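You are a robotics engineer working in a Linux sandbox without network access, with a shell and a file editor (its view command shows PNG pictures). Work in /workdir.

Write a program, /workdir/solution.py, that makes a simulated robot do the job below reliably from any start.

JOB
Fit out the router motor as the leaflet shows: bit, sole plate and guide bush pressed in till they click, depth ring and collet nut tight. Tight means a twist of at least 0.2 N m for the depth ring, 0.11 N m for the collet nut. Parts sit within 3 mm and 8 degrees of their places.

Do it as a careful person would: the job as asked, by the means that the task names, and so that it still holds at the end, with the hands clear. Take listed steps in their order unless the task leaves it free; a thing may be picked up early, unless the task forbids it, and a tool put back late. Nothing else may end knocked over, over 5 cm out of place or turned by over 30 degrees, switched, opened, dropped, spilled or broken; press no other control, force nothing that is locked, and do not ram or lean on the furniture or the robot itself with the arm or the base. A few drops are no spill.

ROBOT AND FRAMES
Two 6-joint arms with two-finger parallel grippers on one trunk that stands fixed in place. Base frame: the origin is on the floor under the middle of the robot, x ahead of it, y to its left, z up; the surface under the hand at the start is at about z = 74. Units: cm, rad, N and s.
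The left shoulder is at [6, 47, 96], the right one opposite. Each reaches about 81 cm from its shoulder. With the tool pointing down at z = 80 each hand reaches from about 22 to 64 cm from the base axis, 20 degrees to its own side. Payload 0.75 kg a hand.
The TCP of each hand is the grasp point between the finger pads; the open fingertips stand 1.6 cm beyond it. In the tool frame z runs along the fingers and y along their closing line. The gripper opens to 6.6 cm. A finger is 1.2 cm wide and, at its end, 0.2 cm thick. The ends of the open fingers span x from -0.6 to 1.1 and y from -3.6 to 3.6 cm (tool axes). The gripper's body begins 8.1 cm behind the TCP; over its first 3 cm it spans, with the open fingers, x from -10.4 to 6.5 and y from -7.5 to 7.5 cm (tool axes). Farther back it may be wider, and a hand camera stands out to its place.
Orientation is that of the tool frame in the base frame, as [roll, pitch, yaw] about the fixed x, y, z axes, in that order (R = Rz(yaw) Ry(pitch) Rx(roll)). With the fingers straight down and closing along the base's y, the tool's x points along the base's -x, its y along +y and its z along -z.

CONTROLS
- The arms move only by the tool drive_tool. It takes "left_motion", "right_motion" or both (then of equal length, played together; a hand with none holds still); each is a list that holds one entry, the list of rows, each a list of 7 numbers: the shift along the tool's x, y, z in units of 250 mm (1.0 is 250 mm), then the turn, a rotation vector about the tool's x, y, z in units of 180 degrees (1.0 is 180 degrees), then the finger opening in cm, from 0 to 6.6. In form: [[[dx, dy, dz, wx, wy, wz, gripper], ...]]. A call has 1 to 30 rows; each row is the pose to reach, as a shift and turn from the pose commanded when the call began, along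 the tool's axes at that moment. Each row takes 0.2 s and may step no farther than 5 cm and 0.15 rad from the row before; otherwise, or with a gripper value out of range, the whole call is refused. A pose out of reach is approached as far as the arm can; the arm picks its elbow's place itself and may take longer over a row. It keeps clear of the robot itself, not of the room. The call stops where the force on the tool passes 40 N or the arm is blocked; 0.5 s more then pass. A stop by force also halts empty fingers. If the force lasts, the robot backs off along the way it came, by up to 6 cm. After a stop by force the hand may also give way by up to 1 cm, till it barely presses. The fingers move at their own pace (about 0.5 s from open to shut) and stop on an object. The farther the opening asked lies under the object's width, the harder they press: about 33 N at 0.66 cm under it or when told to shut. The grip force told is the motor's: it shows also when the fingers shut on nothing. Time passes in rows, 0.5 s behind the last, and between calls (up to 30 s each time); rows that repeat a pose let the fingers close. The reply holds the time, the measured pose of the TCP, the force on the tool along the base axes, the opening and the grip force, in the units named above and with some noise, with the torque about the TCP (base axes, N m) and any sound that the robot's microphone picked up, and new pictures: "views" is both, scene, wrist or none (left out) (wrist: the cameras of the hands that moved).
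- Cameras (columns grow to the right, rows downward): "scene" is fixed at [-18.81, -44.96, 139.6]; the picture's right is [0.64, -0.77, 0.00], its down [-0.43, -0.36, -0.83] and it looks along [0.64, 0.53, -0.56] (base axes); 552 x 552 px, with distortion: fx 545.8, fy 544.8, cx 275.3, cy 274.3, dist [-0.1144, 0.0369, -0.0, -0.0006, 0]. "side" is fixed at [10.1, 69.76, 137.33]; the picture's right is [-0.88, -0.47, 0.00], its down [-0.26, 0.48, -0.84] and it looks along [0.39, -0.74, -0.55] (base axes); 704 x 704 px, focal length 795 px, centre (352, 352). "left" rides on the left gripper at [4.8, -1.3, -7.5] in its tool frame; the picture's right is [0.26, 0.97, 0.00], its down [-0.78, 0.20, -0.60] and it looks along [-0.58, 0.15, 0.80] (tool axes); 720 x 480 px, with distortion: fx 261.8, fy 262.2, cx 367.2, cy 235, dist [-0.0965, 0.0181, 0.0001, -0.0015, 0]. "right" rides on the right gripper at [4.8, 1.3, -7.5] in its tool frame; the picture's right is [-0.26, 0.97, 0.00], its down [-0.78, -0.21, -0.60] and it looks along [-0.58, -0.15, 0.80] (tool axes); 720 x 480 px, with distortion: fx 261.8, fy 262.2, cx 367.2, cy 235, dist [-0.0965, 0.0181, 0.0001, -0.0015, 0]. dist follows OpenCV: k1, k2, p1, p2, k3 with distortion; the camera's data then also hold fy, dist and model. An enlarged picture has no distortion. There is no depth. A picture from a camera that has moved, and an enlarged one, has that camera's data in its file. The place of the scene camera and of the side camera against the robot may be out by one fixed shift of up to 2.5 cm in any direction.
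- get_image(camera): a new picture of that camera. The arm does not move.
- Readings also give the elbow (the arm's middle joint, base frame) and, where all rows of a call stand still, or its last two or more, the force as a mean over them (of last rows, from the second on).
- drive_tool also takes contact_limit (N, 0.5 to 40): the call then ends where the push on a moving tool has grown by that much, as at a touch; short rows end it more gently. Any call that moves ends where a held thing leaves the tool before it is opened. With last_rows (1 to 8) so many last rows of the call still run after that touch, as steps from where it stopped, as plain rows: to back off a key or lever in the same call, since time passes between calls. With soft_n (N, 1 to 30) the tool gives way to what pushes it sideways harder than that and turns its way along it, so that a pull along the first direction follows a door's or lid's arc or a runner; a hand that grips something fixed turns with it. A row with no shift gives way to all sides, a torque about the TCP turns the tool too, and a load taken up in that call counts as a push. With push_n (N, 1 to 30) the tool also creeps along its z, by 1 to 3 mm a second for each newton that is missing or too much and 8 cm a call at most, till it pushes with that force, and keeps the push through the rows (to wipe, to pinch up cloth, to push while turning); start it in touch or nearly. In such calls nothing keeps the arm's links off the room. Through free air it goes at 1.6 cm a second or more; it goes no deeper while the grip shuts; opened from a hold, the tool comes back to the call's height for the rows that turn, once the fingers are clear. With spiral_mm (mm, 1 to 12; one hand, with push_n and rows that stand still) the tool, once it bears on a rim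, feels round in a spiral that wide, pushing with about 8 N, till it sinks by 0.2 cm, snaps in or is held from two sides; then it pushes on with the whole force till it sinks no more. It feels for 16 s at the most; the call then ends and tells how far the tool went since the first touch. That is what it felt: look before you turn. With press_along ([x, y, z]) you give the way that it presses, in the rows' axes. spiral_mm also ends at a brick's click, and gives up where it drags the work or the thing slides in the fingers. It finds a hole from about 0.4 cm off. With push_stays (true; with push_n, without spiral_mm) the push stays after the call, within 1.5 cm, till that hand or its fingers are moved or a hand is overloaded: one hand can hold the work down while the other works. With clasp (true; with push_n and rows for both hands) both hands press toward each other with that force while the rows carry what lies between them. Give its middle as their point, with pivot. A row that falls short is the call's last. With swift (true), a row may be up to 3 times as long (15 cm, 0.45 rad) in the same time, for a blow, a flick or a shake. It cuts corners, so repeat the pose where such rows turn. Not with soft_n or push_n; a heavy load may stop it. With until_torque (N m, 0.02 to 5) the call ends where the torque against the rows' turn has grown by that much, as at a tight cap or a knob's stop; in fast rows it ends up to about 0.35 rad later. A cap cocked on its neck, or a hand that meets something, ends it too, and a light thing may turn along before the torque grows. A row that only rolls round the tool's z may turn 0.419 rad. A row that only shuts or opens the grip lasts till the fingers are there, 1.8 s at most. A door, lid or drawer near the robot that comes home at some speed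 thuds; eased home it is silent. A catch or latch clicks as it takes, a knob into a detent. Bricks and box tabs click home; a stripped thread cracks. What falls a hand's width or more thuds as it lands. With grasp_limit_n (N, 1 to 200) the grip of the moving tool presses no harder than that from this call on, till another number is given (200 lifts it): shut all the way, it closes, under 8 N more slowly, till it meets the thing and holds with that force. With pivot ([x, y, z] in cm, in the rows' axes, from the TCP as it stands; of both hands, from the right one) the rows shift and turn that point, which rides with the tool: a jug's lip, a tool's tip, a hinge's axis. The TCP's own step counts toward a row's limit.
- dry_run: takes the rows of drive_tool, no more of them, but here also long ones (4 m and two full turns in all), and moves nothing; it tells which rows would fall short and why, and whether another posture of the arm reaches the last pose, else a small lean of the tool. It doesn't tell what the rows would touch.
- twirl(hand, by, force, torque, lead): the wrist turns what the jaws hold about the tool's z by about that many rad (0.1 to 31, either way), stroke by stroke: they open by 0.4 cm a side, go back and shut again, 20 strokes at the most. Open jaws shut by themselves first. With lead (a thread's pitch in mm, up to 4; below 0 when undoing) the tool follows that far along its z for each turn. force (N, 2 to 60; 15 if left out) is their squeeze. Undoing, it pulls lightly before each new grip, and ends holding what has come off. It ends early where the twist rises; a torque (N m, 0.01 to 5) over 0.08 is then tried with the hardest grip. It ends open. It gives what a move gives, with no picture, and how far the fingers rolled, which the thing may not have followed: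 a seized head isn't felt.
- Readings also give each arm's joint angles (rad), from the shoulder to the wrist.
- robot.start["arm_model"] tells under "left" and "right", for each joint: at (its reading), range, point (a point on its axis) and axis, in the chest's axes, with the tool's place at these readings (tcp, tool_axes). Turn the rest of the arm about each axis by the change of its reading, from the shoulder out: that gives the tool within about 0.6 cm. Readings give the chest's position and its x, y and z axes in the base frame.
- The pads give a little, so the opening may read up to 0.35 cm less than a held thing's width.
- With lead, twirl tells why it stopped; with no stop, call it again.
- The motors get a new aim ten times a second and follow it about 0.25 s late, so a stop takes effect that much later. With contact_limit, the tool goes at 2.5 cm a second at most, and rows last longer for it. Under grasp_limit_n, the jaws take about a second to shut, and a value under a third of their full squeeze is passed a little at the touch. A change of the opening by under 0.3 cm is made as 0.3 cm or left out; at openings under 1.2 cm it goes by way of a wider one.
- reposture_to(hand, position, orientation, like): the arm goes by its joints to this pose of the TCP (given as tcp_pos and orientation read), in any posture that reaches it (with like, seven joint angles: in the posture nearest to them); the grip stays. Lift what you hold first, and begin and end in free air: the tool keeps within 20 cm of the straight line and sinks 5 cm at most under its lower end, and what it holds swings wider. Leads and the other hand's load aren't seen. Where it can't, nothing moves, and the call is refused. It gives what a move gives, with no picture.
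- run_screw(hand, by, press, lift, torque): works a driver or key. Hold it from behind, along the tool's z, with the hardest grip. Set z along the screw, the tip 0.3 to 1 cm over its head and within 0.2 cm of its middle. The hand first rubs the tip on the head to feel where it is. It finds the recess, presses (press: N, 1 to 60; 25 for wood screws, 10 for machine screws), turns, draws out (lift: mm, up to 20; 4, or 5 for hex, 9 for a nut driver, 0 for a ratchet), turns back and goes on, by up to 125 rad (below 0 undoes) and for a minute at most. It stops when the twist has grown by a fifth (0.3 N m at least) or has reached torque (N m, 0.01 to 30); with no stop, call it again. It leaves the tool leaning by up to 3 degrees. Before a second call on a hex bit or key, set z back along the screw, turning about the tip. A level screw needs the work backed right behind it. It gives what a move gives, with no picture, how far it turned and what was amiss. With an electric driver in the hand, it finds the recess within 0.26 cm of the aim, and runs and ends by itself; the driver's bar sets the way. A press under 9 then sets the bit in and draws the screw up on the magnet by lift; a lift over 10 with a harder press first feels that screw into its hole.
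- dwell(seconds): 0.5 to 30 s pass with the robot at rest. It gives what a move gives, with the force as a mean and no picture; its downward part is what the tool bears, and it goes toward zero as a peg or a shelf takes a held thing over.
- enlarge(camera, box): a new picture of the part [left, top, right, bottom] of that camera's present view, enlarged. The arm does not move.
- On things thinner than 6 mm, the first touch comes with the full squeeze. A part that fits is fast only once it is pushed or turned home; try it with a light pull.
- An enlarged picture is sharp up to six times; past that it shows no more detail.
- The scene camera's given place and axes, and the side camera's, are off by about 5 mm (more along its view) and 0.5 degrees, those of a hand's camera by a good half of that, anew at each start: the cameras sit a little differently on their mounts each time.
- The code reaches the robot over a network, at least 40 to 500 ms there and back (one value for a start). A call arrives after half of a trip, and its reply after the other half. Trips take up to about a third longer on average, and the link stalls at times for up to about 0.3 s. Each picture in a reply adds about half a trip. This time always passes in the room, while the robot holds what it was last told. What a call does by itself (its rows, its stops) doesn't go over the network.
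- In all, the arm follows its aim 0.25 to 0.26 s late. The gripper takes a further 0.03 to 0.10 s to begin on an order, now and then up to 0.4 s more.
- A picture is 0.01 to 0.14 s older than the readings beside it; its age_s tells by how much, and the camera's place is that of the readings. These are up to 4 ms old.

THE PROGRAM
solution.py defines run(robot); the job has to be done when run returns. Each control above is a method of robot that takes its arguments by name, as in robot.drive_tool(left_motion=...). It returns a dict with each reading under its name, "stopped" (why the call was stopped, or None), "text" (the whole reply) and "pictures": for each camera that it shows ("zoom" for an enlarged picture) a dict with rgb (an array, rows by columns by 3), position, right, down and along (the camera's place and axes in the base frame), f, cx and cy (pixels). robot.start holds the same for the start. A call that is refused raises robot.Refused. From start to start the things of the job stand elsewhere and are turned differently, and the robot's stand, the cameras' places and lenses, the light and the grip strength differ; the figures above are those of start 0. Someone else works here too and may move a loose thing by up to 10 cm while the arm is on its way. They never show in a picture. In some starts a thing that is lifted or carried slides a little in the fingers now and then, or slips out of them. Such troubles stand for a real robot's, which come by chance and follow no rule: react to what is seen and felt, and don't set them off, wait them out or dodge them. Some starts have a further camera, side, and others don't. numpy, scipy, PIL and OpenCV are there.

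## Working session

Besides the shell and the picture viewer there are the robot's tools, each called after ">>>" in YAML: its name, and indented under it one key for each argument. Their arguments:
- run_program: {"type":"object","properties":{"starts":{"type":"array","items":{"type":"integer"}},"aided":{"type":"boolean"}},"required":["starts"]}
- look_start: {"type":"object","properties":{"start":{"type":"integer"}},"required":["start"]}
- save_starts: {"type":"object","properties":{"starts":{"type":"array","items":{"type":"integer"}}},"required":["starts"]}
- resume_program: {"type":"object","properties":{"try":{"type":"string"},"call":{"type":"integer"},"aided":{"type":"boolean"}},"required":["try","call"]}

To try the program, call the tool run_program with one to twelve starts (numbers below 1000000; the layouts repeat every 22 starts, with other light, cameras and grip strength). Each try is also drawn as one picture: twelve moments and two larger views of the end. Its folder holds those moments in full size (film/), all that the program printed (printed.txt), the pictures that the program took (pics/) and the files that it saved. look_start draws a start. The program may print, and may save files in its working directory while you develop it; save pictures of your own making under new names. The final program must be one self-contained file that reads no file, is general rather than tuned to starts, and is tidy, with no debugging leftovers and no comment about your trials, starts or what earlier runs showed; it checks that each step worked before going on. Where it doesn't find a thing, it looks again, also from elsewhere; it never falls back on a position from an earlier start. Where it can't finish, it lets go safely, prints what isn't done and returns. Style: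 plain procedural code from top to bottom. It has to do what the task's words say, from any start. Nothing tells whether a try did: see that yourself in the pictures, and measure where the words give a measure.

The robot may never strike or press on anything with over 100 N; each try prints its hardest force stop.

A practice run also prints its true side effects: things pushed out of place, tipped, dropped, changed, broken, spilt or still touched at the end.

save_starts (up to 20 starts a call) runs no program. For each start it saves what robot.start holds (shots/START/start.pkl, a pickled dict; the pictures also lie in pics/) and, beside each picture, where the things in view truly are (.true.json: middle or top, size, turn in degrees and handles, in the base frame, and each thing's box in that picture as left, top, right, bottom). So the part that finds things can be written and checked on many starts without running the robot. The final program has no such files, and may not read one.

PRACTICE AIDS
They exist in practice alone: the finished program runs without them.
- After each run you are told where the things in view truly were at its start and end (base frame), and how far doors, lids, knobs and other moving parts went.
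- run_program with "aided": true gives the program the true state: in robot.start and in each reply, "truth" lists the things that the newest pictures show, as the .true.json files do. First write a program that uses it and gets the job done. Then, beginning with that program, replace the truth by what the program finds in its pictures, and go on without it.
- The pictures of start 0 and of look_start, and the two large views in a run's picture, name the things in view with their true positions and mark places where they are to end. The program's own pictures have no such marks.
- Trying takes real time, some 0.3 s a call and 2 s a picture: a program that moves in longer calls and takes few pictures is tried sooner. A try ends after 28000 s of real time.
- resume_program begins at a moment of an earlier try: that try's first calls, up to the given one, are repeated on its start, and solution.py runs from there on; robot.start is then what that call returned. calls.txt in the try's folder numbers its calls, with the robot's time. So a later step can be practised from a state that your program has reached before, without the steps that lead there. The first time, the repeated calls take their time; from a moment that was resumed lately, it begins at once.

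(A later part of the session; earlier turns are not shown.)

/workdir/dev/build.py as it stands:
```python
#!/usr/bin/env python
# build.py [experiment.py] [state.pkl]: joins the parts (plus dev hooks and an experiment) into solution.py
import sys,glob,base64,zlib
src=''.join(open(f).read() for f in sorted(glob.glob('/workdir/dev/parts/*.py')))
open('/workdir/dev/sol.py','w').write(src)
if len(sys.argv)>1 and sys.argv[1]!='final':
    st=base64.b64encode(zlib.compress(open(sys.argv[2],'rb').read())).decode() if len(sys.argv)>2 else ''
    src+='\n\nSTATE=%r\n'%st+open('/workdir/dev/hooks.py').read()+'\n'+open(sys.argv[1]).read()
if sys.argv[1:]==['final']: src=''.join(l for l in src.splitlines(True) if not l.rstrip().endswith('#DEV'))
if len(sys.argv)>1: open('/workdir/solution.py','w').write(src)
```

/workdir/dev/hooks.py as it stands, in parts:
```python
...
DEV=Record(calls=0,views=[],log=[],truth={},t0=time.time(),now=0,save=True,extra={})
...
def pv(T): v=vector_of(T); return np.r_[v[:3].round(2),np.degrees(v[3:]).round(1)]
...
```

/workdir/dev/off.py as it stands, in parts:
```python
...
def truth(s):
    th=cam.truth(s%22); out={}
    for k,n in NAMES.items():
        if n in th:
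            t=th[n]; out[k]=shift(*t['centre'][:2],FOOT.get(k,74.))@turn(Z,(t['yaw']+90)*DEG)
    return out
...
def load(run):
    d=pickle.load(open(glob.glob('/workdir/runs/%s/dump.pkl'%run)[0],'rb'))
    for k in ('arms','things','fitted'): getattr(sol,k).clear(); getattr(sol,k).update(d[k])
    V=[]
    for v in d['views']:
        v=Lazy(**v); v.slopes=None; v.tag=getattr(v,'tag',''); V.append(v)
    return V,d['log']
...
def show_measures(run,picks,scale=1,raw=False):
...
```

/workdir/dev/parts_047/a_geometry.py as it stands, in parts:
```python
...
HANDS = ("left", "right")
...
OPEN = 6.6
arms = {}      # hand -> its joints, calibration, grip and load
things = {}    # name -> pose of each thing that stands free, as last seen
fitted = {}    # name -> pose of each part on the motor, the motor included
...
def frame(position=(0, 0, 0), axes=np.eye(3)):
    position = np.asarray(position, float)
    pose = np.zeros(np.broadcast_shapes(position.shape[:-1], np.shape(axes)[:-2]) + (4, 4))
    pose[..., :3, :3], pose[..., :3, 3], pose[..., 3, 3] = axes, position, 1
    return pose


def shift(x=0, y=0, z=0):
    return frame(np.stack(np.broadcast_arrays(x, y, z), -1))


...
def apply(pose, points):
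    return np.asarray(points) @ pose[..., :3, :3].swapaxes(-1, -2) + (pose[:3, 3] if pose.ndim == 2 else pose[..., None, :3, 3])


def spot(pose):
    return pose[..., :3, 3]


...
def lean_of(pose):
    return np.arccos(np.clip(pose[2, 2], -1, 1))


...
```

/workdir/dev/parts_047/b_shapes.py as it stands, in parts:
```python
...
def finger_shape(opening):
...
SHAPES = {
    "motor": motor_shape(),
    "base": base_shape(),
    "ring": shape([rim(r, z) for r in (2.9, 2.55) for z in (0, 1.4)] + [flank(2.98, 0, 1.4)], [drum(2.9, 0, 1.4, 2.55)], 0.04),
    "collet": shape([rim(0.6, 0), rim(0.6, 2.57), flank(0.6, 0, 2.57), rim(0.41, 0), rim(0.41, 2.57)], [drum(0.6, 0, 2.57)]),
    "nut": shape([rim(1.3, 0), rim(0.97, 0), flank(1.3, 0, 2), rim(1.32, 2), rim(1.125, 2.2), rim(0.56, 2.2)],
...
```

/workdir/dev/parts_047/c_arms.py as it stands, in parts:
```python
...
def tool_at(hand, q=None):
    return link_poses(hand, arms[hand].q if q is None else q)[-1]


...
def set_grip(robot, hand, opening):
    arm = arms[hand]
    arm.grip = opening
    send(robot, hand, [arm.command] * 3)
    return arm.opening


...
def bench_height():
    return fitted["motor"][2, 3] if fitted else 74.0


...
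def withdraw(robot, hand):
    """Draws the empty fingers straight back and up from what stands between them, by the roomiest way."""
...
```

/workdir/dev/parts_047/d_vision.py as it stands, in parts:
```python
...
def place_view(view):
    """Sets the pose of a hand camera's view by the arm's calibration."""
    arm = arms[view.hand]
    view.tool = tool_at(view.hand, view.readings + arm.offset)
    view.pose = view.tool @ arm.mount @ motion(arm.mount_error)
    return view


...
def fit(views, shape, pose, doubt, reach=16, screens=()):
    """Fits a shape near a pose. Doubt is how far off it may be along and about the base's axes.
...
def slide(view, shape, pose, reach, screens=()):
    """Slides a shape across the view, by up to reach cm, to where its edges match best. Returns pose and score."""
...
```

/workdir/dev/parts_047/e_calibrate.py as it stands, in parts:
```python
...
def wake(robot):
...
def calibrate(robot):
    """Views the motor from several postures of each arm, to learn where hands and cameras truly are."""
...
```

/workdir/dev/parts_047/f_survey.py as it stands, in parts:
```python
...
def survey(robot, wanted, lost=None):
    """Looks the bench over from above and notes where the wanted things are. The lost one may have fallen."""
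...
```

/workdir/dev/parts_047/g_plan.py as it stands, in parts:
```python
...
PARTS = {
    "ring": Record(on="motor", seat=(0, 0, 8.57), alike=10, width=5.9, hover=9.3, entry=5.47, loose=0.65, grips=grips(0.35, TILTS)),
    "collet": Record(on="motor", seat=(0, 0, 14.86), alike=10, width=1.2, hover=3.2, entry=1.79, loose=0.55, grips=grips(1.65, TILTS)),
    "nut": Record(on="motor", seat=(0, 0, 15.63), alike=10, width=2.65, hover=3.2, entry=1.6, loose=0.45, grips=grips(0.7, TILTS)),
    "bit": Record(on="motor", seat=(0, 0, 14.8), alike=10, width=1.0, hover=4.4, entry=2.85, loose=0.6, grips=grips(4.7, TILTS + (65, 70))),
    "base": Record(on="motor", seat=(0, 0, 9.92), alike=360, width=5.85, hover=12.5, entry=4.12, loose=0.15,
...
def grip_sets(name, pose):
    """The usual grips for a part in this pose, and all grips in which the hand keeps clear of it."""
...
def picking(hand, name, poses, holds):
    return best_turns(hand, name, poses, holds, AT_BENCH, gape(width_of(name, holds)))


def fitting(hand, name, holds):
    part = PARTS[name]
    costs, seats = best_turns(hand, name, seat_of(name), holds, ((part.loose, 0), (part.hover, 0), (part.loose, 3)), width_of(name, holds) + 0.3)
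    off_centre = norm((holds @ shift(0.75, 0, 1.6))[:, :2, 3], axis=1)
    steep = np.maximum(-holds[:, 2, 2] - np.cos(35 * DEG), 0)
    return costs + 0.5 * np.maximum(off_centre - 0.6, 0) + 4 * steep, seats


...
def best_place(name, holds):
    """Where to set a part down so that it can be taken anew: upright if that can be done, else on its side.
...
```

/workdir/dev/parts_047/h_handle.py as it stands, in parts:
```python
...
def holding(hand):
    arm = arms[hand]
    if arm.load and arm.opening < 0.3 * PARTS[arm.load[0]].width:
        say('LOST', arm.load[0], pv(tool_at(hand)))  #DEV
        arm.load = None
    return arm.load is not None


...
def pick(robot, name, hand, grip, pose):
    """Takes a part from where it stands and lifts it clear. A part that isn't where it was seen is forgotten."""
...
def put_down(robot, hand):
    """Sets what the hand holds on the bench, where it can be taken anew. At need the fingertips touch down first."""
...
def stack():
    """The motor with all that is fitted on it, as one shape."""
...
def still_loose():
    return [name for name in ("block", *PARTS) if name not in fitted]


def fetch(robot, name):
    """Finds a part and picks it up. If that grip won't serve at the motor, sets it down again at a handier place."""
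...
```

```bash
cd /workdir/dev && cat > x19.py <<'E'
def experiment(robot):
    wake(robot); calibrate(robot); survey(robot, still_loose())
    global seat_of
    real=seat_of
    far=shift(57.5,9,bench_height())
    def seat_of(name): return far@frame(PARTS['base'].seat)@frame(PARTS['shield'].seat) if name=='shield' else real(name)
    name='shield'; G=grip_sets(name,things[name])[0]
    picks={h:picking(h,name,things[name],G) for h in HANDS}
    cost,hand,hold,place=best_place(name,{h:(G,picks[h][0]) for h in HANDS})
    print('detour %.1f'%cost,hand,'tilt %.0f'%np.degrees(np.pi-lean_of(G[hold])),pv(place))
    print('picked',pick(robot,name,hand,G[hold],picks[hand][1][hold]))
    put_down(robot,hand); robot.get_image(camera='scene'); t=DEV.truth.get('chip shield'); print('believed',name in things and pv(things[name]),'truth',t and (t['centre'],t['yaw'],t['tilt']))
    for k in range(4):
        fetch(robot,name); print('fetch',[holding(h) for h in HANDS])
        if any(map(holding,HANDS)): break
    for h in HANDS:
        if holding(h): print('fit cost',fitting(h,name,inv(arms[h].load[1])[None])[0])
E
python build.py x19.py
```

```text
(no output)
```

>>> run_program:
  starts: [166,161,159,145,152]
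  aided: true

```text
start 166: the program ran to its end; ended at 195 s after 132 calls; force stops 0; side effects: trim shield is still touched; picture: runs/048_start166/film.png
truly, at the start (base frame, cm): collet middle [48.7, -15.0, 75.3], turned -153.0 degrees; router base middle [42.8, 24.6, 78.8], turned 24.0 degrees; chip shield middle [55.8, -22.2, 76.9], turned 5.0 degrees; depth ring middle [46.2, 13.0, 74.7], turned 113.0 degrees; collet nut middle [46.7, 5.2, 75.1], turned 171.0 degrees; template bit middle [55.4, -17.2, 77.6], turned -85.0 degrees; sole plate middle [59.6, 27.2, 75.8], turned -109.0 degrees; guide bush middle [56.7, -33.5, 74.7], turned -82.0 degrees; collet block middle [55.4, -17.2, 74.9], turned -85.0 degrees; sole rest middle [59.6, 27.2, 74.7], turned -109.0 degrees
truly, at the end (base frame, cm): collet middle [48.7, -15.0, 75.3], turned -153.0 degrees; router base middle [42.8, 24.6, 78.8], turned 24.0 degrees; chip shield middle [42.8, -18.4, 80.7], turned 100.0 degrees; depth ring middle [46.2, 13.0, 74.7], turned 113.0 degrees; collet nut middle [46.7, 5.2, 75.1], turned 171.0 degrees; template bit middle [55.3, -17.2, 77.6], turned -86.0 degrees; sole plate middle [59.6, 27.2, 75.8], turned -109.0 degrees; guide bush middle [56.7, -33.5, 74.7], turned -82.0 degrees; collet block middle [55.3, -17.2, 74.9], turned -86.0 degrees; leaflet middle [75.6, 12.1, 87.3], turned -90.0 degrees
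detour 0.3 right tilt 10 [ 42.   -18.    73.84   0.     0.    10.  ]
picked True
believed [ 42.18 -17.88  73.84   0.     0.    10.  ] truth ([42.7, -18.3, 76.4], 100.0, 0)
fetch [True, False]
fit cost [0.112]

start 161: the program ran to its end; ended at 193 s after 131 calls; force stops 0; side effects: trim shield is still touched; picture: runs/048_start161/film.png
truly, at the start (base frame, cm): collet middle [43.8, -16.3, 75.3], turned -72.0 degrees; router base middle [46.1, 21.6, 78.8], turned 108.0 degrees; chip shield middle [55.2, -16.8, 76.9], turned -7.0 degrees; depth ring middle [56.2, 27.1, 74.7], turned -124.0 degrees; collet nut middle [46.3, -8.5, 75.1], turned -41.0 degrees; template bit middle [55.8, -11.8, 77.6], turned -97.0 degrees; sole plate middle [55.5, 40.8, 75.8], turned -85.0 degrees; guide bush middle [42.6, 9.2, 74.7], turned -171.0 degrees; collet block middle [55.8, -11.8, 74.9], turned -97.0 degrees
truly, at the end (base frame, cm): collet middle [43.8, -16.3, 75.3], turned -72.0 degrees; router base middle [46.1, 21.6, 78.8], turned 108.0 degrees; chip shield middle [38.4, -20.1, 80.1], turned 100.0 degrees; depth ring middle [56.2, 27.1, 74.7], turned -124.0 degrees; collet nut middle [46.3, -8.5, 75.1], turned -41.0 degrees; template bit middle [55.8, -11.8, 77.6], turned -97.0 degrees; sole plate middle [55.5, 40.8, 75.8], turned -85.0 degrees; guide bush middle [42.6, 9.2, 74.7], turned -171.0 degrees; collet block middle [55.8, -11.8, 74.9], turned -97.0 degrees; scrap tray middle [54.0, -59.5, 75.2], turned -90.0 degrees
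detour 0.4 right tilt 20 [ 38.  -20.   73.8   0.    0.   10. ]
picked True
believed [ 38.19 -19.77  73.8    0.     0.    10.  ] truth ([38.3, -20.2, 76.4], 100.0, 0)
fetch [True, False]
fit cost [0.083]

start 159: the program ran to its end; ended at 378 s after 228 calls; force stops 0; side effects: trim shield is still touched; picture: runs/048_start159/film.png
truly, at the start (base frame, cm): collet middle [56.5, 19.0, 75.3], turned 56.0 degrees; router base middle [46.0, 20.0, 78.8], turned 178.0 degrees; chip shield middle [44.5, -18.6, 76.9], turned 2.0 degrees; depth ring middle [40.3, 33.7, 74.7], turned -45.0 degrees; collet nut middle [49.6, -32.7, 75.1], turned -170.0 degrees; template bit middle [44.3, -13.6, 77.6], turned -88.0 degrees; sole plate middle [50.8, 32.5, 75.8], turned -88.0 degrees; guide bush middle [37.8, 12.8, 74.7], turned -35.0 degrees; collet block middle [44.3, -13.6, 74.9], turned -88.0 degrees; sole rest middle [50.8, 32.5, 74.7], turned -88.0 degrees; leaflet middle [70.7, 1.7, 87.3], turned -90.0 degrees
truly, at the end (base frame, cm): collet middle [56.5, 19.0, 75.3], turned 56.0 degrees; router base middle [46.0, 20.0, 78.8], turned 178.0 degrees; chip shield middle [39.8, 6.3, 80.2], turned -171.0 degrees; depth ring middle [40.3, 33.7, 74.7], turned -45.0 degrees; collet nut middle [49.6, -32.7, 75.1], turned -170.0 degrees; template bit middle [44.2, -13.8, 77.6], turned -88.0 degrees; sole plate middle [50.8, 32.5, 75.8], turned -88.0 degrees; guide bush middle [37.8, 12.8, 74.7], turned -35.0 degrees; collet block middle [44.2, -13.8, 74.9], turned -88.0 degrees; sole rest middle [50.8, 32.5, 74.7], turned -88.0 degrees; leaflet middle [70.7, 1.7, 87.3], turned -90.0 degrees
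detour 0.2 right tilt 10 [ 36.   -18.    73.85   0.     0.     0.  ]
picked True
believed [ 36.17 -17.82  73.85   0.     0.     0.  ] truth ([33.8, -17.8, 74.1], 90.0, 90)
fetch [False, False]
fetch [False, False]
fetch [True, False]
fit cost [0.013]

start 145: the program ran to its end; ended at 578 s after 270 calls; force stops 0; side effects: trim shield is still touched; picture: runs/048_start145/film.png
truly, at the start (base frame, cm): collet middle [52.3, 12.9, 75.3], turned -55.0 degrees; router base middle [43.4, 20.1, 78.8], turned -21.0 degrees; chip shield middle [52.7, -24.6, 76.9], turned 4.0 degrees; depth ring middle [55.2, 36.1, 74.7], turned 11.0 degrees; collet nut middle [36.8, 5.0, 75.1], turned 156.0 degrees; template bit middle [52.3, -19.6, 77.6], turned -86.0 degrees; sole plate middle [58.8, 22.4, 75.8], turned -60.0 degrees; guide bush middle [37.9, -21.0, 74.7], turned -3.0 degrees; collet block middle [52.3, -19.6, 74.9], turned -86.0 degrees
truly, at the end (base frame, cm): collet middle [52.3, 12.9, 75.3], turned -55.0 degrees; router base middle [43.4, 20.1, 78.8], turned -21.0 degrees; chip shield middle [40.0, 9.8, 78.4], turned -9.0 degrees; depth ring middle [55.2, 36.1, 74.7], turned 11.0 degrees; collet nut middle [36.8, 5.0, 75.1], turned 156.0 degrees; template bit middle [52.3, -19.7, 77.6], turned -86.0 degrees; sole plate middle [58.8, 22.4, 75.8], turned -60.0 degrees; guide bush middle [37.9, -21.0, 74.7], turned -3.0 degrees; sole rest middle [58.8, 22.4, 74.7], turned -60.0 degrees; collet block middle [52.3, -19.7, 74.9], turned -87.0 degrees; leaflet middle [72.8, -6.4, 87.3], turned -88.0 degrees
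detour 0.1 right tilt 10 [ 42.   -14.    73.84   0.     0.    10.  ]
picked True
believed [ 42.04 -14.03  73.84   0.     0.    10.  ] truth ([39.7, -14.8, 74.1], 100.0, 90)
fetch [False, False]
fetch [False, False]
fetch [False, False]
fetch [True, False]
fit cost [0.007]

start 152: the program ran to its end; ended at 436 s after 283 calls; force stops 0; side effects: trim shield is still touched; picture: runs/048_start152/film.png
truly, at the start (base frame, cm): collet middle [74.2, -30.8, 75.3], turned 79.0 degrees; router base middle [47.0, 14.9, 78.8], turned -57.0 degrees; chip shield middle [53.3, -24.5, 76.9], turned -4.0 degrees; depth ring middle [41.4, -6.7, 74.7], turned -17.0 degrees; collet nut middle [34.9, -6.4, 75.1], turned -93.0 degrees; template bit middle [53.7, -19.5, 77.6], turned -94.0 degrees; sole plate middle [54.9, 27.2, 75.8], turned -115.0 degrees; guide bush middle [48.4, -32.1, 74.7], turned -168.0 degrees; collet block middle [53.7, -19.5, 74.9], turned -94.0 degrees; sole rest middle [54.9, 27.2, 74.7], turned -115.0 degrees; leaflet middle [71.6, 6.1, 87.3], turned -88.0 degrees
truly, at the end (base frame, cm): collet middle [74.2, -30.8, 75.3], turned 79.0 degrees; router base middle [47.0, 14.9, 78.8], turned -57.0 degrees; chip shield middle [37.7, 12.3, 80.4], turned 0.0 degrees; depth ring middle [41.4, -6.7, 74.7], turned -17.0 degrees; collet nut middle [34.9, -6.4, 75.1], turned -93.0 degrees; template bit middle [53.6, -19.5, 77.6], turned -95.0 degrees; sole plate middle [54.9, 27.2, 75.8], turned -115.0 degrees; guide bush middle [48.4, -32.1, 74.7], turned -168.0 degrees; sole rest middle [54.9, 27.2, 74.7], turned -115.0 degrees; leaflet middle [71.6, 6.1, 87.3], turned -88.0 degrees; collet block middle [53.6,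 -19.5, 74.9], turned -95.0 degrees
detour 0.4 right tilt 10 [ 42.   -18.    74.17   0.     0.    10.  ]
picked True
believed [ 42.09 -17.86  74.17   0.     0.    10.  ] truth ([43.8, -17.7, 74.1], 100.0, 90)
fetch [False, False]
fetch [False, False]
fetch [False, False]
fetch [True, False]
fit cost [0.055]
```

```bash
cd /workdir && for s in 166 161 159 145 152; do echo == $s; grep -v "survey\|look 0\.[6-9]\|checkpoint" runs/048_start$s/log.txt | cut -c1-150 | sed 's/  */ /g' | cut -d' ' -f1,3- | head -$([ $s = 145 ] && echo 24 || echo 7); done
```

```text
== 166
[88 gripped 0.18 31.5 [ 0.02 -0.01 -0.06 0.1 0.3 -0. ]
[90 load 0.63 (0.63) open 0.18 slip [-0.04 -0.08 -0.01 -0.7 0.1 -0.3 ] at []
[90 put down at [ 42. -18. 73.84 0. 0. 10. ]
[92 load 0.79 (0.79) open 0.18 slip [ 0.05 0.15 0.02 -0.1 0. 0.1 ] at []
[110 down [ 0.2 0.08 -0.15 -0. -0.2 -0.3 ] [-1.9 -1.5 -1. ]
[113 PLAN shield ('0.3', 'left', 'tilt 65', '')
[130 gripped 0.18 32.0 [-0.11 0.01 -0.03 -0.1 0.2 0.4 ]
== 161
[88 gripped 0.19 30.8 [ 0.07 -0.01 0.14 -0.2 0.1 0.1 ]
[90 load 0.75 (0.75) open 0.19 slip [-0.04 -0.13 0.03 -1.5 0.4 -0.3 ] at []
[90 put down at [ 38. -20. 73.8 0. 0. 10. ]
[92 load 0.84 (0.84) open 0.19 slip [ 0.03 0.01 0.01 -0.7 0. -0. ] at []
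[110 down [ 0.22 0.19 -0.12 0.3 -0.4 -0.4 ] [ 0.3 -0.3 5.3]
[113 PLAN shield ('0.4', 'left', 'tilt 65', '')
[129 gripped 0.19 30.9 [ 0.03 -0.04 -0.03 0.1 0.5 0.1 ]
== 159
[91 gripped 0.19 32.8 [ 0.09 -0.08 0.02 -0.3 -0.3 0. ]
[93 load 0.71 (0.47) open 0.19 slip [ 0.22 -0.1 -0.03 -1.5 0.4 -0.1 ] at []
[93 put down at [ 36. -18. 73.85 0. 0. 0. ]
[95 load 0.79 (0.79) open 0.19 slip [-0.07 -0.14 -0.01 0.1 0.1 -0.1 ] at []
[113 down [ 0.17 0.18 -0.24 0.4 -0.4 -0.1 ] [-1.3 -0.4 4.5]
[116 PLAN shield ('0.2', 'left', 'tilt 60', '')
[120 look 0.29 [-0.27 -0.01 0.07 0.9 0.5 1.4 ]
== 145
[88 gripped 0.20 30.9 [ 0.11 0.07 -0.01 -0.4 -0.3 0. ]
[90 load 0.76 (0.76) open 0.20 slip [ 0.03 -0.22 -0.07 -2.7 0.7 -0.1 ] at []
[90 put down at [ 42. -14. 73.84 0. 0. 10. ]
[92 load 0.76 (0.76) open 0.20 slip [ 0.03 -0.09 -0.19 -0.5 0.2 0.3 ] at []
[106 down [ 0.03 -0.03 -0.43 -0.1 -0.2 0.2 ] [-1. -1.3 -0.7]
[109 PLAN shield ('0.1', 'left', 'tilt 60', '')
[113 look 0.33 [-0.13 -0.04 0.51 0.5 0.1 0.1 ]
[158 inspect shield [] 0.79 [ 42.16 -14.27 73.99 122. 10.8 -122. ]
[158 PLAN shield ('9.6', 'right', 'tilt 45', 'via bench')
[172 gripped 4.49 31.0 [-0.1 0.01 -0.18 -0. -0.2 0.4 ]
[174 load 0.72 (0.72) open 4.49 slip [ 0.05 -0.09 -0.15 0.2 0.5 -0.1 ] at []
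[174 put down at [ 40. 12. 73.84 -0. -0. -100. ]
[176 load 0.83 (0.83) open 4.49 slip [ 0.07 0.12 -0. -0.1 -0.3 0. ] at []
[197 down [-0.2 0.03 -0.16 0.2 0.6 0.2 ] [-0.9 -1.7 0.1]
[199 PLAN shield ('0.1', 'left', 'tilt 45', '')
[203 look 0.42 [-0.25 0.13 0.22 -0.5 -1.7 8.5 ]
[248 inspect shield [] 0.78 [ 40.24 12.31 73.99 76.4 64.4 -76.4 ]
[248 PLAN shield ('0.5', 'left', 'tilt 75', '')
[268 gripped 4.47 31.1 [ 0. 0.06 -0.2 0. 0. -0.5 ]
[270 load 0.85 (0.85) open 4.47 slip [-0.07 0.05 -0.05 -1.4 0.5 -0.1 ] at []
[270 end, real 557 s
== 152
[89 gripped 0.18 33.0 [-0.04 0.1 -0.04 -0.1 -0.1 -0.2 ]
[91 load 0.72 (0.72) open 0.18 slip [-0.05 -0.11 -0.03 -2. 0.3 -0.2 ] at []
[91 put down at [ 42. -18. 74.17 0. 0. 10. ]
[93 load 0.81 (0.81) open 0.18 slip [-0.09 0.1 0.01 0.4 0.2 -0.1 ] at []
[110 down [ 0.11 0.12 -0.1 0.2 -0.3 -0.4 ] [-0.4 0.2 2. ]
[113 PLAN shield ('0.4', 'left', 'tilt 60', '')
[117 look 0.34 [ 0.13 -0.14 0.09 -1.2 1.1 0.3 ]
```

```bash
cd /workdir/dev && cat > x20.py <<'E'
def tr(robot,tag):
    robot.get_image(camera='scene'); t=DEV.truth.get('chip shield'); print('  ',tag,t and (t['centre'],t['tilt']),end=''); return t
def let_go(robot, hand):
    tr(robot,'held'); p0=spot(tool_at(hand))
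    arms[hand].load = None
    set_grip(robot, hand, min(OPEN, arms[hand].opening + 1)); print(' moved',spot(tool_at(hand))-p0,end='')
    tr(robot,'open'); tr(robot,'later')
    withdraw(robot, hand)
    tr(robot,'away'); print()
def experiment(robot):
    wake(robot); calibrate(robot); survey(robot, still_loose())
    global seat_of
    real=seat_of
    far=shift(57.5,9,bench_height())
    def seat_of(name): return far@frame(PARTS['base'].seat)@frame(PARTS['shield'].seat) if name=='shield' else real(name)
    name='shield'; G=grip_sets(name,things[name])[0]
    for k in range(4):
        picks={h:picking(h,name,things[name],G) for h in HANDS}
        cost,hand,hold,place=best_place(name,{h:(G,picks[h][0]) for h in HANDS})
        if not pick(robot,name,hand,G[hold],picks[hand][1][hold]): break
        put_down(robot,hand)
        if DEV.truth['chip shield']['tilt']>45: break
E
python build.py x20.py
```

```text
(no output)
```

>>> run_program:
  starts: [159,145,152]
  aided: true

```text
start 159: the program ran to its end; ended at 190 s after 117 calls; force stops 0; side effects: none; picture: runs/049_start159/film.png
truly, at the start (base frame, cm): collet middle [56.5, 19.0, 75.3], turned 56.0 degrees; router base middle [46.0, 20.0, 78.8], turned 178.0 degrees; chip shield middle [44.5, -18.6, 76.9], turned 2.0 degrees; depth ring middle [40.3, 33.7, 74.7], turned -45.0 degrees; collet nut middle [49.6, -32.7, 75.1], turned -170.0 degrees; template bit middle [44.3, -13.6, 77.6], turned -88.0 degrees; sole plate middle [50.8, 32.5, 75.8], turned -88.0 degrees; guide bush middle [37.8, 12.8, 74.7], turned -35.0 degrees; collet block middle [44.3, -13.6, 74.9], turned -88.0 degrees; sole rest middle [50.8, 32.5, 74.7], turned -88.0 degrees; leaflet middle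 [70.7, 1.7, 87.3], turned -90.0 degrees
truly, at the end (base frame, cm): collet middle [56.5, 19.0, 75.3], turned 56.0 degrees; router base middle [46.0, 20.0, 78.8], turned 178.0 degrees; chip shield middle [37.6, -17.8, 74.1], turned 90.0 degrees; depth ring middle [40.3, 33.7, 74.7], turned -45.0 degrees; collet nut middle [49.6, -32.7, 75.1], turned -170.0 degrees; template bit middle [44.2, -13.7, 77.6], turned -89.0 degrees; sole plate middle [50.8, 32.5, 75.8], turned -88.0 degrees; guide bush middle [37.8, 12.8, 74.7], turned -35.0 degrees; collet block middle [44.2, -13.7, 74.9], turned -89.0 degrees; sole rest middle [50.8, 32.5, 74.7], turned -88.0 degrees; leaflet middle [70.7, 1.7, 87.3], turned -90.0 degrees
   held ([36.1, -17.8, 76.4], 0) moved [0.01 0.   0.02]   open ([36.4, -17.8, 76.4], 6)   later ([36.4, -17.8, 76.4], 6)   away ([37.6, -17.8, 74.1], 90)

start 145: the program ran to its end; ended at 358 s after 201 calls; force stops 0; side effects: none; picture: runs/049_start145/film.png
truly, at the start (base frame, cm): collet middle [52.3, 12.9, 75.3], turned -55.0 degrees; router base middle [43.4, 20.1, 78.8], turned -21.0 degrees; chip shield middle [52.7, -24.6, 76.9], turned 4.0 degrees; depth ring middle [55.2, 36.1, 74.7], turned 11.0 degrees; collet nut middle [36.8, 5.0, 75.1], turned 156.0 degrees; template bit middle [52.3, -19.6, 77.6], turned -86.0 degrees; sole plate middle [58.8, 22.4, 75.8], turned -60.0 degrees; guide bush middle [37.9, -21.0, 74.7], turned -3.0 degrees; collet block middle [52.3, -19.6, 74.9], turned -86.0 degrees
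truly, at the end (base frame, cm): collet middle [52.3, 12.9, 75.3], turned -55.0 degrees; router base middle [43.4, 20.1, 78.8], turned -21.0 degrees; chip shield middle [40.1, -14.5, 74.1], turned 100.0 degrees; depth ring middle [55.2, 36.1, 74.7], turned 11.0 degrees; collet nut middle [36.8, 5.0, 75.1], turned 156.0 degrees; template bit middle [52.3, -19.8, 77.6], turned -86.0 degrees; sole plate middle [58.8, 22.4, 75.8], turned -60.0 degrees; guide bush middle [37.9, -21.0, 74.7], turned -3.0 degrees; collet block middle [52.3, -19.8, 74.9], turned -86.0 degrees; leaflet middle [72.8, -6.4, 87.3], turned -88.0 degrees; sole rest middle [58.8, 22.4, 74.7], turned -60.0 degrees
   held ([41.9, -14.5, 76.4], 1) moved [ 0.028 -0.02   0.019]   open ([41.9, -14.5, 76.4], 0)   later ([41.9, -14.5, 76.4], 0)   away ([41.9, -14.5, 76.4], 0)
   held ([42.1, -14.1, 76.4], 0) moved [ 0.038 -0.01   0.048]   open ([42.1, -14.1, 76.4], 1)   later ([42.1, -14.1, 76.4], 1)   away ([42.1, -14.1, 76.4], 1)
   held ([42.2, -14.1, 76.4], 1) moved [0.101 0.068 0.04 ]   open ([42.0, -14.1, 76.4], 5)   later ([42.0, -14.1, 76.4], 5)   away ([40.1, -14.5, 74.1], 90)

start 152: the program ran to its end; ended at 162 s after 113 calls; force stops 0; side effects: none; picture: runs/049_start152/film.png
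truly, at the start (base frame, cm): collet middle [74.2, -30.8, 75.3], turned 79.0 degrees; router base middle [47.0, 14.9, 78.8], turned -57.0 degrees; chip shield middle [53.3, -24.5, 76.9], turned -4.0 degrees; depth ring middle [41.4, -6.7, 74.7], turned -17.0 degrees; collet nut middle [34.9, -6.4, 75.1], turned -93.0 degrees; template bit middle [53.7, -19.5, 77.6], turned -94.0 degrees; sole plate middle [54.9, 27.2, 75.8], turned -115.0 degrees; guide bush middle [48.4, -32.1, 74.7], turned -168.0 degrees; collet block middle [53.7, -19.5, 74.9], turned -94.0 degrees; sole rest middle [54.9, 27.2, 74.7], turned -115.0 degrees; leaflet middle [71.6, 6.1, 87.3], turned -88.0 degrees
truly, at the end (base frame, cm): collet middle [74.2, -30.8, 75.3], turned 79.0 degrees; router base middle [56.2, 16.4, 78.8], turned -61.0 degrees; chip shield middle [44.1, -17.6, 74.1], turned 100.0 degrees; depth ring middle [41.4, -6.7, 74.7], turned -17.0 degrees; collet nut middle [34.9, -6.4, 75.1], turned -93.0 degrees; template bit middle [53.7, -19.5, 77.6], turned -94.0 degrees; sole plate middle [54.9, 27.2, 75.8], turned -115.0 degrees; guide bush middle [48.4, -32.1, 74.7], turned -168.0 degrees; collet block middle [53.7, -19.5, 74.9], turned -94.0 degrees; sole rest middle [54.9, 27.2, 74.7], turned -115.0 degrees; leaflet middle [71.6, 6.1, 87.3], turned -88.0 degrees
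   held ([41.8, -18.0, 76.4], 0) moved [-0.03  0.06  0.  ]   open ([42.0, -18.0, 76.4], 5)   later ([42.0, -18.0, 76.4], 5)   away ([44.1, -17.6, 74.1], 90)
```

```bash
cd /workdir && python - <<'E'
import glob,re,numpy as np
np.set_printoptions(suppress=True,precision=2,linewidth=200)
S={}
for f in glob.glob('runs/04[367]_start*/log.txt'):
    cur=None
    for l in open(f):
        b=l.split('] ',1)[-1]
        if b.startswith('PLAN'): cur=b.split()[1]
        if b.startswith('load'): S.setdefault(('load2' if 'at [' in b and 'at  []' not in b else 'load1',cur),[]).append(float(b.split()[1]))
        if b.startswith('look'): S.setdefault(('look',cur),[]).append(float(b.split()[1]))
        if b.startswith('locate'): S.setdefault(('locate',b.split()[1]),[]).append(float(b.split()[3]))
for k,v in sorted(S.items()): print(k,len(v),np.sort(v)[:7],np.median(v))
E
```

```text
('load1', 'base') 60 [0.33 0.33 0.65 0.66 0.66 0.66 0.66] 0.74
('load1', 'bit') 36 [0.72 0.73 0.74 0.74 0.75 0.75 0.76] 0.77
('load1', 'bush') 38 [0.77 0.77 0.78 0.78 0.79 0.79 0.79] 0.8
('load1', 'collet') 37 [0.73 0.76 0.76 0.77 0.77 0.77 0.78] 0.8
('load1', 'nut') 40 [0.72 0.73 0.74 0.74 0.75 0.75 0.75] 0.775
('load1', 'ring') 36 [0.79 0.8  0.8  0.8  0.8  0.81 0.81] 0.83
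('load1', 'shield') 37 [0.75 0.76 0.77 0.78 0.78 0.79 0.81] 0.83
('load1', 'sole') 49 [0.72 0.72 0.73 0.73 0.75 0.75 0.75] 0.79
('load2', 'base') 116 [0.62 0.64 0.65 0.66 0.66 0.67 0.67] 0.74
('load2', 'bit') 136 [0.64 0.66 0.66 0.66 0.66 0.66 0.67] 0.72
('load2', 'bush') 134 [0.53 0.57 0.59 0.65 0.66 0.66 0.69] 0.77
('load2', 'collet') 128 [0.7  0.71 0.71 0.71 0.72 0.72 0.72] 0.77
('load2', 'nut') 112 [0.71 0.71 0.72 0.73 0.74 0.75 0.75] 0.78
('load2', 'ring') 124 [0.79 0.8  0.8  0.8  0.8  0.8  0.8 ] 0.84
('load2', 'shield') 126 [0.67 0.69 0.7  0.71 0.71 0.71 0.72] 0.77
('load2', 'sole') 114 [0.42 0.49 0.51 0.52 0.54 0.59 0.59] 0.765
('locate', 'base') 36 [0.72 0.73 0.73 0.74 0.74 0.75 0.75] 0.76
('locate', 'bit') 111 [0.61 0.67 0.69 0.69 0.7  0.7  0.7 ] 0.78
('locate', 'bush') 108 [0.75 0.75 0.75 0.76 0.76 0.77 0.77] 0.81
('locate', 'collet') 36 [0.66 0.67 0.67 0.68 0.68 0.69 0.69] 0.71
('locate', 'nut') 455 [0.69 0.73 0.74 0.74 0.74 0.74 0.74] 0.8
('locate', 'ring') 324 [0.75 0.75 0.75 0.75 0.76 0.76 0.76] 0.8
('locate', 'shield') 36 [0.79 0.79 0.82 0.82 0.82 0.82 0.82] 0.835
('locate', 'sole') 108 [0.63 0.63 0.64 0.64 0.68 0.68 0.69] 0.77
('look', 'base') 104 [0.22 0.26 0.3  0.39 0.72 0.73 0.73] 0.78
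('look', 'bit') 72 [0.71 0.71 0.72 0.73 0.74 0.74 0.74] 0.8
('look', 'bush') 78 [0.8  0.8  0.81 0.81 0.81 0.81 0.81] 0.83
('look', 'collet') 74 [0.67 0.68 0.71 0.72 0.72 0.72 0.72] 0.76
('look', 'nut') 84 [0.15 0.3  0.74 0.75 0.75 0.76 0.77] 0.8
('look', 'ring') 74 [0.13 0.41 0.75 0.76 0.77 0.77 0.77] 0.82
('look', 'shield') 74 [0.71 0.71 0.71 0.75 0.76 0.78 0.78] 0.81
('look', 'sole') 94 [0.74 0.74 0.74 0.75 0.75 0.75 0.76] 0.79
```

```bash
cd /workdir/dev && sed -n '/^def show_measures/,$p' off.py | head -20; awk -F'[[ ]' '$2>=958 && $2<=1012' ../runs/047_start156/log.txt | sed 's/  */ /g; s/array//g' | cut -c1-210; awk -F'[[ ]' '$2>=870 && $2<=902' ../runs/046_start150/log.txt | sed 's/  */ /g; s/array//g' | cut -c1-210
```

```text
def show_measures(run,picks,scale=1,raw=False):
    V,log=load(run); ims=[]
    M=[l for l in log if l['kind']=='measure']
    for k in picks:
        l=M[k]; fitted.clear(); fitted.update(l['fitted']); st=stack(); F=[(finger_shape(o),T) for o,T in l['fingers']]
        for i,P in zip(l['views'],l['poses']):
            v=V[i]; v.pose=P
            if raw: ims.append(bgr(v,scale)); continue
            im=draw(v,st,fitted['motor'],F+[(SHAPES[l['name']],l['pose'])],scale=scale)
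            ims.append(draw(v,SHAPES[l['name']],l['pose'],F+[(st,fitted['motor'])],im,scale))
    save(ims,2)
def edge_offsets(run,picks=None,name=None,shape=None,refit=True,reach=8):
    """per-edge signed offsets (cm) between model and picture, by parameter"""
    V,log=load(run); M=[l for l in log if l['kind']=='measure' and (name is None or l['name']==name)]
    out=[]
    for l in (M if picks is None else [M[k] for k in picks]):
        fitted.clear(); fitted.update(l['fitted']); st=stack(); F=[(finger_shape(o),T) for o,T in l['fingers']]
        vs=[]
        for i,P in zip(l['views'],l['poses']): v=V[i]; v.pose=P; vs.append(v)
        out.append((vs,l['pose'],F+[(st,fitted['motor'])]))
[958 t=1507] inspect sole [] 0.75 [50.18 32.79 75.2 0. 0. 27.8 ]
[958 t=1507] survey {'trunk': [0.0, 0.0, 0.0], 'leaflet': [70.15, -7.03, 0.9], 'wall': [79.0, 0.0, 0.0], 'rest': [50.18, 32.79, 27.8], 'block': [37.91, -21.84, -9.5], 'bush': [33.61, -9.46, -0.0], 'sole': [50.1
[958 t=1507] PLAN sole ('2.6', 'left', 'tilt 35', '')
[960 t=1518] look 0.80 [ 0.08 0.06 0.03 -0.1 -0. -0.2 ]
[962 t=1521] look 0.78 [-0.01 0.02 0.03 -0. -0.1 -0. ]
[970 t=1532] gripped 5.71 33.2 [ 0.14 0.08 0.01 -0.2 0.1 0.3 ]
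[972 t=1534] load 0.80 (0.80) open 5.71 slip [-0.15 0.11 0.05 0.3 0.1 0.2 ] at []
[972 t=1534] insert sole left [1.175] heading 270 True
[977 t=1549] load 0.52 (0.52) open 5.71 slip [ 0.03 -0.12 0.08 -0.5 2.5 -0.1 ] at [ -0.05 0.17 3.14 -4.1 -1.2 179.7 ] [(0.42, ([-0.09, 0.01, -0.19])), (0.72, ([ 0.17, -0.07, -0.04]))]
[980 t=1553] load 0.54 (0.54) open 5.71 slip [-0.18 -0.25 -0.16 0.1 -2.4 -0.1 ] at [ 0.16 0.34 1.72 3.5 -0.1 179.7 ] [(0.5, ([-0.15, -0.01, 0.23])), (0.73, ([ 0.16, -0.09, -0.02]))]
[1001 t=1577] short 0.04 [[1.0, -1.0, -2.0, -2.0, -2.0, -1.0, -2.0, -2.0, -6.0, -8.0], [0.0, 3.0, 3.0, 2.0, 1.0, 0.0, -1.0, -2.0, -1.0, -6.0]] [ 0.4 -0.9 1.2]
[1003 t=1577] load 0.51 (0.45) open 5.71 slip [-0.17 0.13 -0.15 0.1 0.2 0.1 ] at [ 0.3 -0.05 0.1 2. -1. -179.9 ] [(0.6, ([-0.32, 0.11, 0.46])), (0.72, ([ 0.17, -0.06, -0.01]))]
[1006 t=1583] locate sole right 0.74 [-0.02 -0.03 0.15 0.1 0.2 -0. ] 0.72 [ 0.18 -0.08 0. ]
[1006 t=1583] checkpoint sole_on
[1006 t=1583] press sole right -1.631980932250476 29.999999999999993 clicks 0
[1010 t=1594] locate sole right 0.76 [-0.05 -0.1 0.23 0.4 0.1 0. ] 0.66 [ 0.15 -0.02 -0.07]
[871 t=1258] gripped 5.68 33.1 [ 0.02 -0.07 0.04 0.1 0.4 -0. ]
[873 t=1261] load 0.76 (0.76) open 5.68 slip [ 0.13 0.1 0.03 0.3 -0.1 -0.1 ] at []
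[873 t=1261] insert sole left [0.935] heading 270 True
[878 t=1271] load 0.76 (0.76) open 5.68 slip [-0.08 -0.06 -0.07 -0.2 0.1 -0. ] at [ -0. 0.08 2.39 0.7 -1.2 179.8 ] [(0.58, ([-0.05, -0.08, 0.07])), (0.74, ([-0.14, 0.07, 0. ]))]
[881 t=1275] load 0.66 (0.66) open 5.68 slip [ 0.02 -0.04 0. 0.4 -0.3 -0.5 ] at [ 0.04 0.15 1.28 0.5 -0.1 179.6 ] [(0.6, ([-0.04, -0.13, 0.06])), (0.72, ([-0.13, 0.07, 0.01]))]
[898 t=1292] short 0.04 [[3.0, -4.0, 2.0, -6.0, -3.0, -0.0, -0.0, -4.0, -7.0, 4.0], [-0.0, 4.0, -0.0, 4.0, -0.0, -2.0, -2.0, -0.0, 1.0, -8.0]] [-2.5 1.3 0. ]
[900 t=1292] load 0.42 (0.42) open 5.68 slip [-0.02 0.08 -0.19 2.3 0.3 1. ] at [ 0.01 -0.01 0.05 1.6 -3.9 -178.9 ] [(0.54, ([-0.04, -0.16, 0.39])), (0.73, ([-0.09, 0.09, 0.04]))]
[901 t=1296] put down at [ 32. -14. 73.99 -0. -0. -160. ]
```

```bash
cd /workdir/dev && cat > t29.py <<'E'
from off import *
def picks(run,name):
    V,log=load(run); M=[l for l in log if l['kind']=='measure']
    return [k for k,l in enumerate(M) if l['name']==name and len(l['views'])==2]
p=picks('047_start156','sole'); show_measures('047_start156',[p[0],p[2]]); a=cv2.imread('/workdir/tmp/a.png')
p=picks('046_start150','sole'); show_measures('046_start150',[p[2]]); b=cv2.imread('/workdir/tmp/a.png')
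cv2.imwrite('/workdir/tmp/a.png',cv2.resize(np.vstack([a,b]),None,fx=.8,fy=.8,interpolation=cv2.INTER_AREA))
E
timeout 300 python t29.py
```

```text
(no output)
```

View /workdir/tmp/a.png

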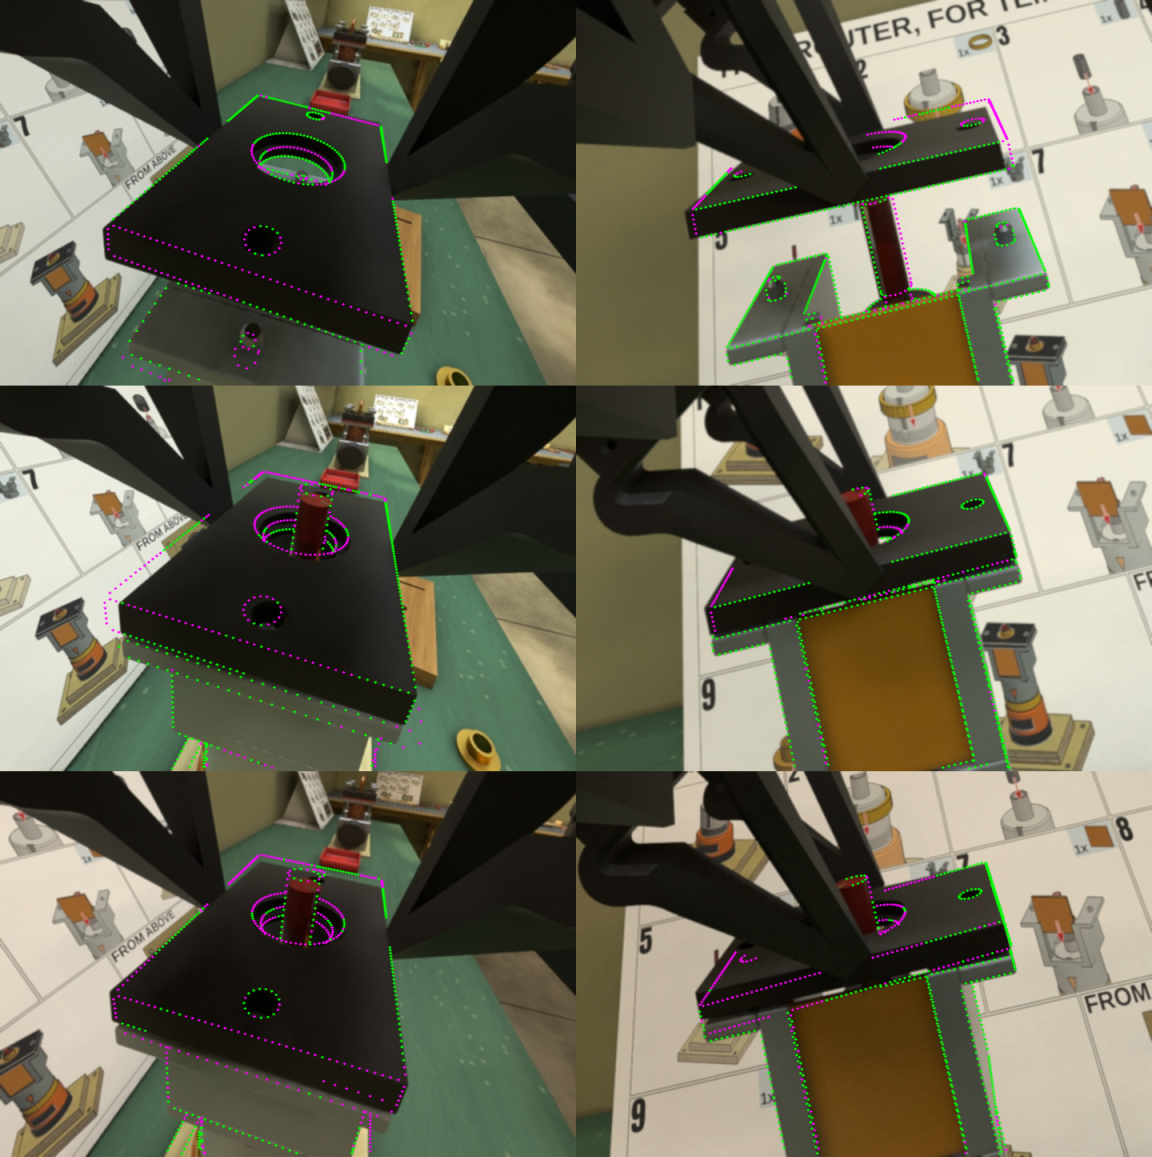

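```bash
cd /workdir/dev && cat > t30.py <<'E'
from off import *
import copy
def reg(v,whole,screens,mode):
    v=Record(**{k:getattr(v,k) for k in ('hand','readings','opening','image','slopes','focal','centre')}); place_view(v); M=fitted['motor']
    starts={'A':[slide(v,whole,M,0.35,screens)[0]],'B':[M],'C':[M,slide(v,whole,M,0.35,screens)[0]]}[mode]
    fits=[fit([v],whole,s,(0.15,0.15,0.15,0.006,0.006,0.006),12,screens) for s in starts]
    seen,found,_=max(fits,key=lambda r:r[1]+0.03*(r is fits[0]))
    v.pose=M@inv(seen)@v.pose; v.found=found; v.moved=apply(seen@inv(M),apply(M,(0,0,19)))-apply(M,(0,0,19)); return v
R=[]
for run in sorted(glob.glob('/workdir/runs/04[367]_start*'))[int(sys.argv[1])::2]:
    run=run.split('/')[-1]; V,log=load(run)
    for l in log:
        if l['kind']=='measure' and len(l['views'])==2 and l['name'] in ('sole','bush'):
            fitted.clear(); fitted.update(l['fitted']); whole=stack(); F=[(finger_shape(o),T) for o,T in l['fingers']]; sh=SHAPES[l['name']]; row=[]
            for mode in 'ABC':
                vs=[reg(V[i],whole,F+[(sh,l['pose'])],mode) for i in l['views']]
                scr=F+[(whole,fitted['motor'])]
                fits=[fit(vs,sh,s,(0.15,0.15,0.15,0.05,0.05,0.05),24,scr) for s in [l['pose']]+[slide(v,sh,l['pose'],.8,scr)[0] for v in vs]]
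                row.append((max(f[1] for f in fits),min(v.found for v in vs),max(norm(v.moved) for v in vs)))
            row=np.array(row); R.append(row[:,0])
            if row[:,0].min()<.66: print(run,l['name'],row.round(2).tolist(),flush=True)
            for i in l['views']: V[i].__dict__.pop('image',None)
print(len(R),np.mean(R,0),(np.array(R)<.66).sum(0))
E
(OMP_NUM_THREADS=1 timeout 560 python t30.py 0 > ../tmp/l0.txt 2>&1 &  OMP_NUM_THREADS=1 timeout 560 python t30.py 1 > ../tmp/l1.txt 2>&1; wait); cat ../tmp/l0.txt ../tmp/l1.txt | cut -c1-200
```

```text
043_start104 sole [[0.81, 0.62, 0.18], [0.56, 0.5, 0.11], [0.81, 0.62, 0.18]]
043_start104 sole [[0.78, 0.77, 0.2], [0.51, 0.42, 0.14], [0.78, 0.76, 0.2]]
043_start106 sole [[0.52, 0.45, 0.29], [0.71, 0.68, 0.14], [0.71, 0.68, 0.14]]
043_start108 sole [[0.8, 0.6, 0.15], [0.58, 0.44, 0.18], [0.8, 0.6, 0.15]]
043_start108 sole [[0.77, 0.65, 0.2], [0.64, 0.46, 0.23], [0.77, 0.65, 0.2]]
043_start108 bush [[0.64, 0.64, 0.17], [0.65, 0.64, 0.16], [0.65, 0.64, 0.16]]
043_start120 sole [[0.75, 0.55, 0.19], [0.56, 0.36, 0.11], [0.75, 0.55, 0.19]]
043_start120 sole [[0.6, 0.48, 0.43], [0.55, 0.39, 0.12], [0.6, 0.48, 0.43]]
046_start147 sole [[0.59, 0.55, 0.12], [0.61, 0.56, 0.11], [0.61, 0.56, 0.11]]
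046_start151 bush [[0.79, 0.61, 0.19], [0.65, 0.61, 0.21], [0.65, 0.61, 0.21]]
047_start154 sole [[0.6, 0.59, 0.24], [0.72, 0.6, 0.08], [0.72, 0.6, 0.08]]
047_start154 sole [[0.65, 0.67, 0.16], [0.65, 0.67, 0.15], [0.65, 0.67, 0.15]]
047_start156 sole [[0.53, 0.5, 0.22], [0.57, 0.51, 0.18], [0.57, 0.51, 0.18]]
047_start156 sole [[0.55, 0.54, 0.37], [0.74, 0.52, 0.18], [0.74, 0.52, 0.18]]
047_start156 sole [[0.52, 0.53, 0.6], [0.71, 0.57, 0.23], [0.71, 0.57, 0.23]]
047_start165 bush [[0.78, 0.54, 0.15], [0.59, 0.5, 0.26], [0.78, 0.54, 0.15]]
127 [0.753 0.746 0.758] [ 9 12  6]
043_start103 bush [[0.76, 0.54, 0.26], [0.62, 0.56, 0.19], [0.62, 0.56, 0.19]]
046_start146 sole [[0.66, 0.68, 0.16], [0.66, 0.69, 0.16], [0.66, 0.69, 0.16]]
046_start148 sole [[0.79, 0.66, 0.16], [0.58, 0.48, 0.19], [0.79, 0.66, 0.16]]
046_start150 sole [[0.66, 0.61, 0.14], [0.66, 0.61, 0.14], [0.66, 0.61, 0.14]]
046_start150 bush [[0.59, 0.62, 0.21], [0.63, 0.61, 0.23], [0.63, 0.61, 0.23]]
046_start163 sole [[0.6, 0.64, 0.24], [0.61, 0.65, 0.24], [0.61, 0.65, 0.24]]
047_start155 bush [[0.54, 0.68, 0.17], [0.54, 0.67, 0.17], [0.54, 0.67, 0.17]]
047_start164 sole [[0.78, 0.67, 0.2], [0.58, 0.54, 0.09], [0.78, 0.67, 0.2]]
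047_start164 sole [[0.79, 0.63, 0.21], [0.55, 0.45, 0.18], [0.79, 0.63, 0.21]]
121 [0.758 0.751 0.757] [4 9 6]
```

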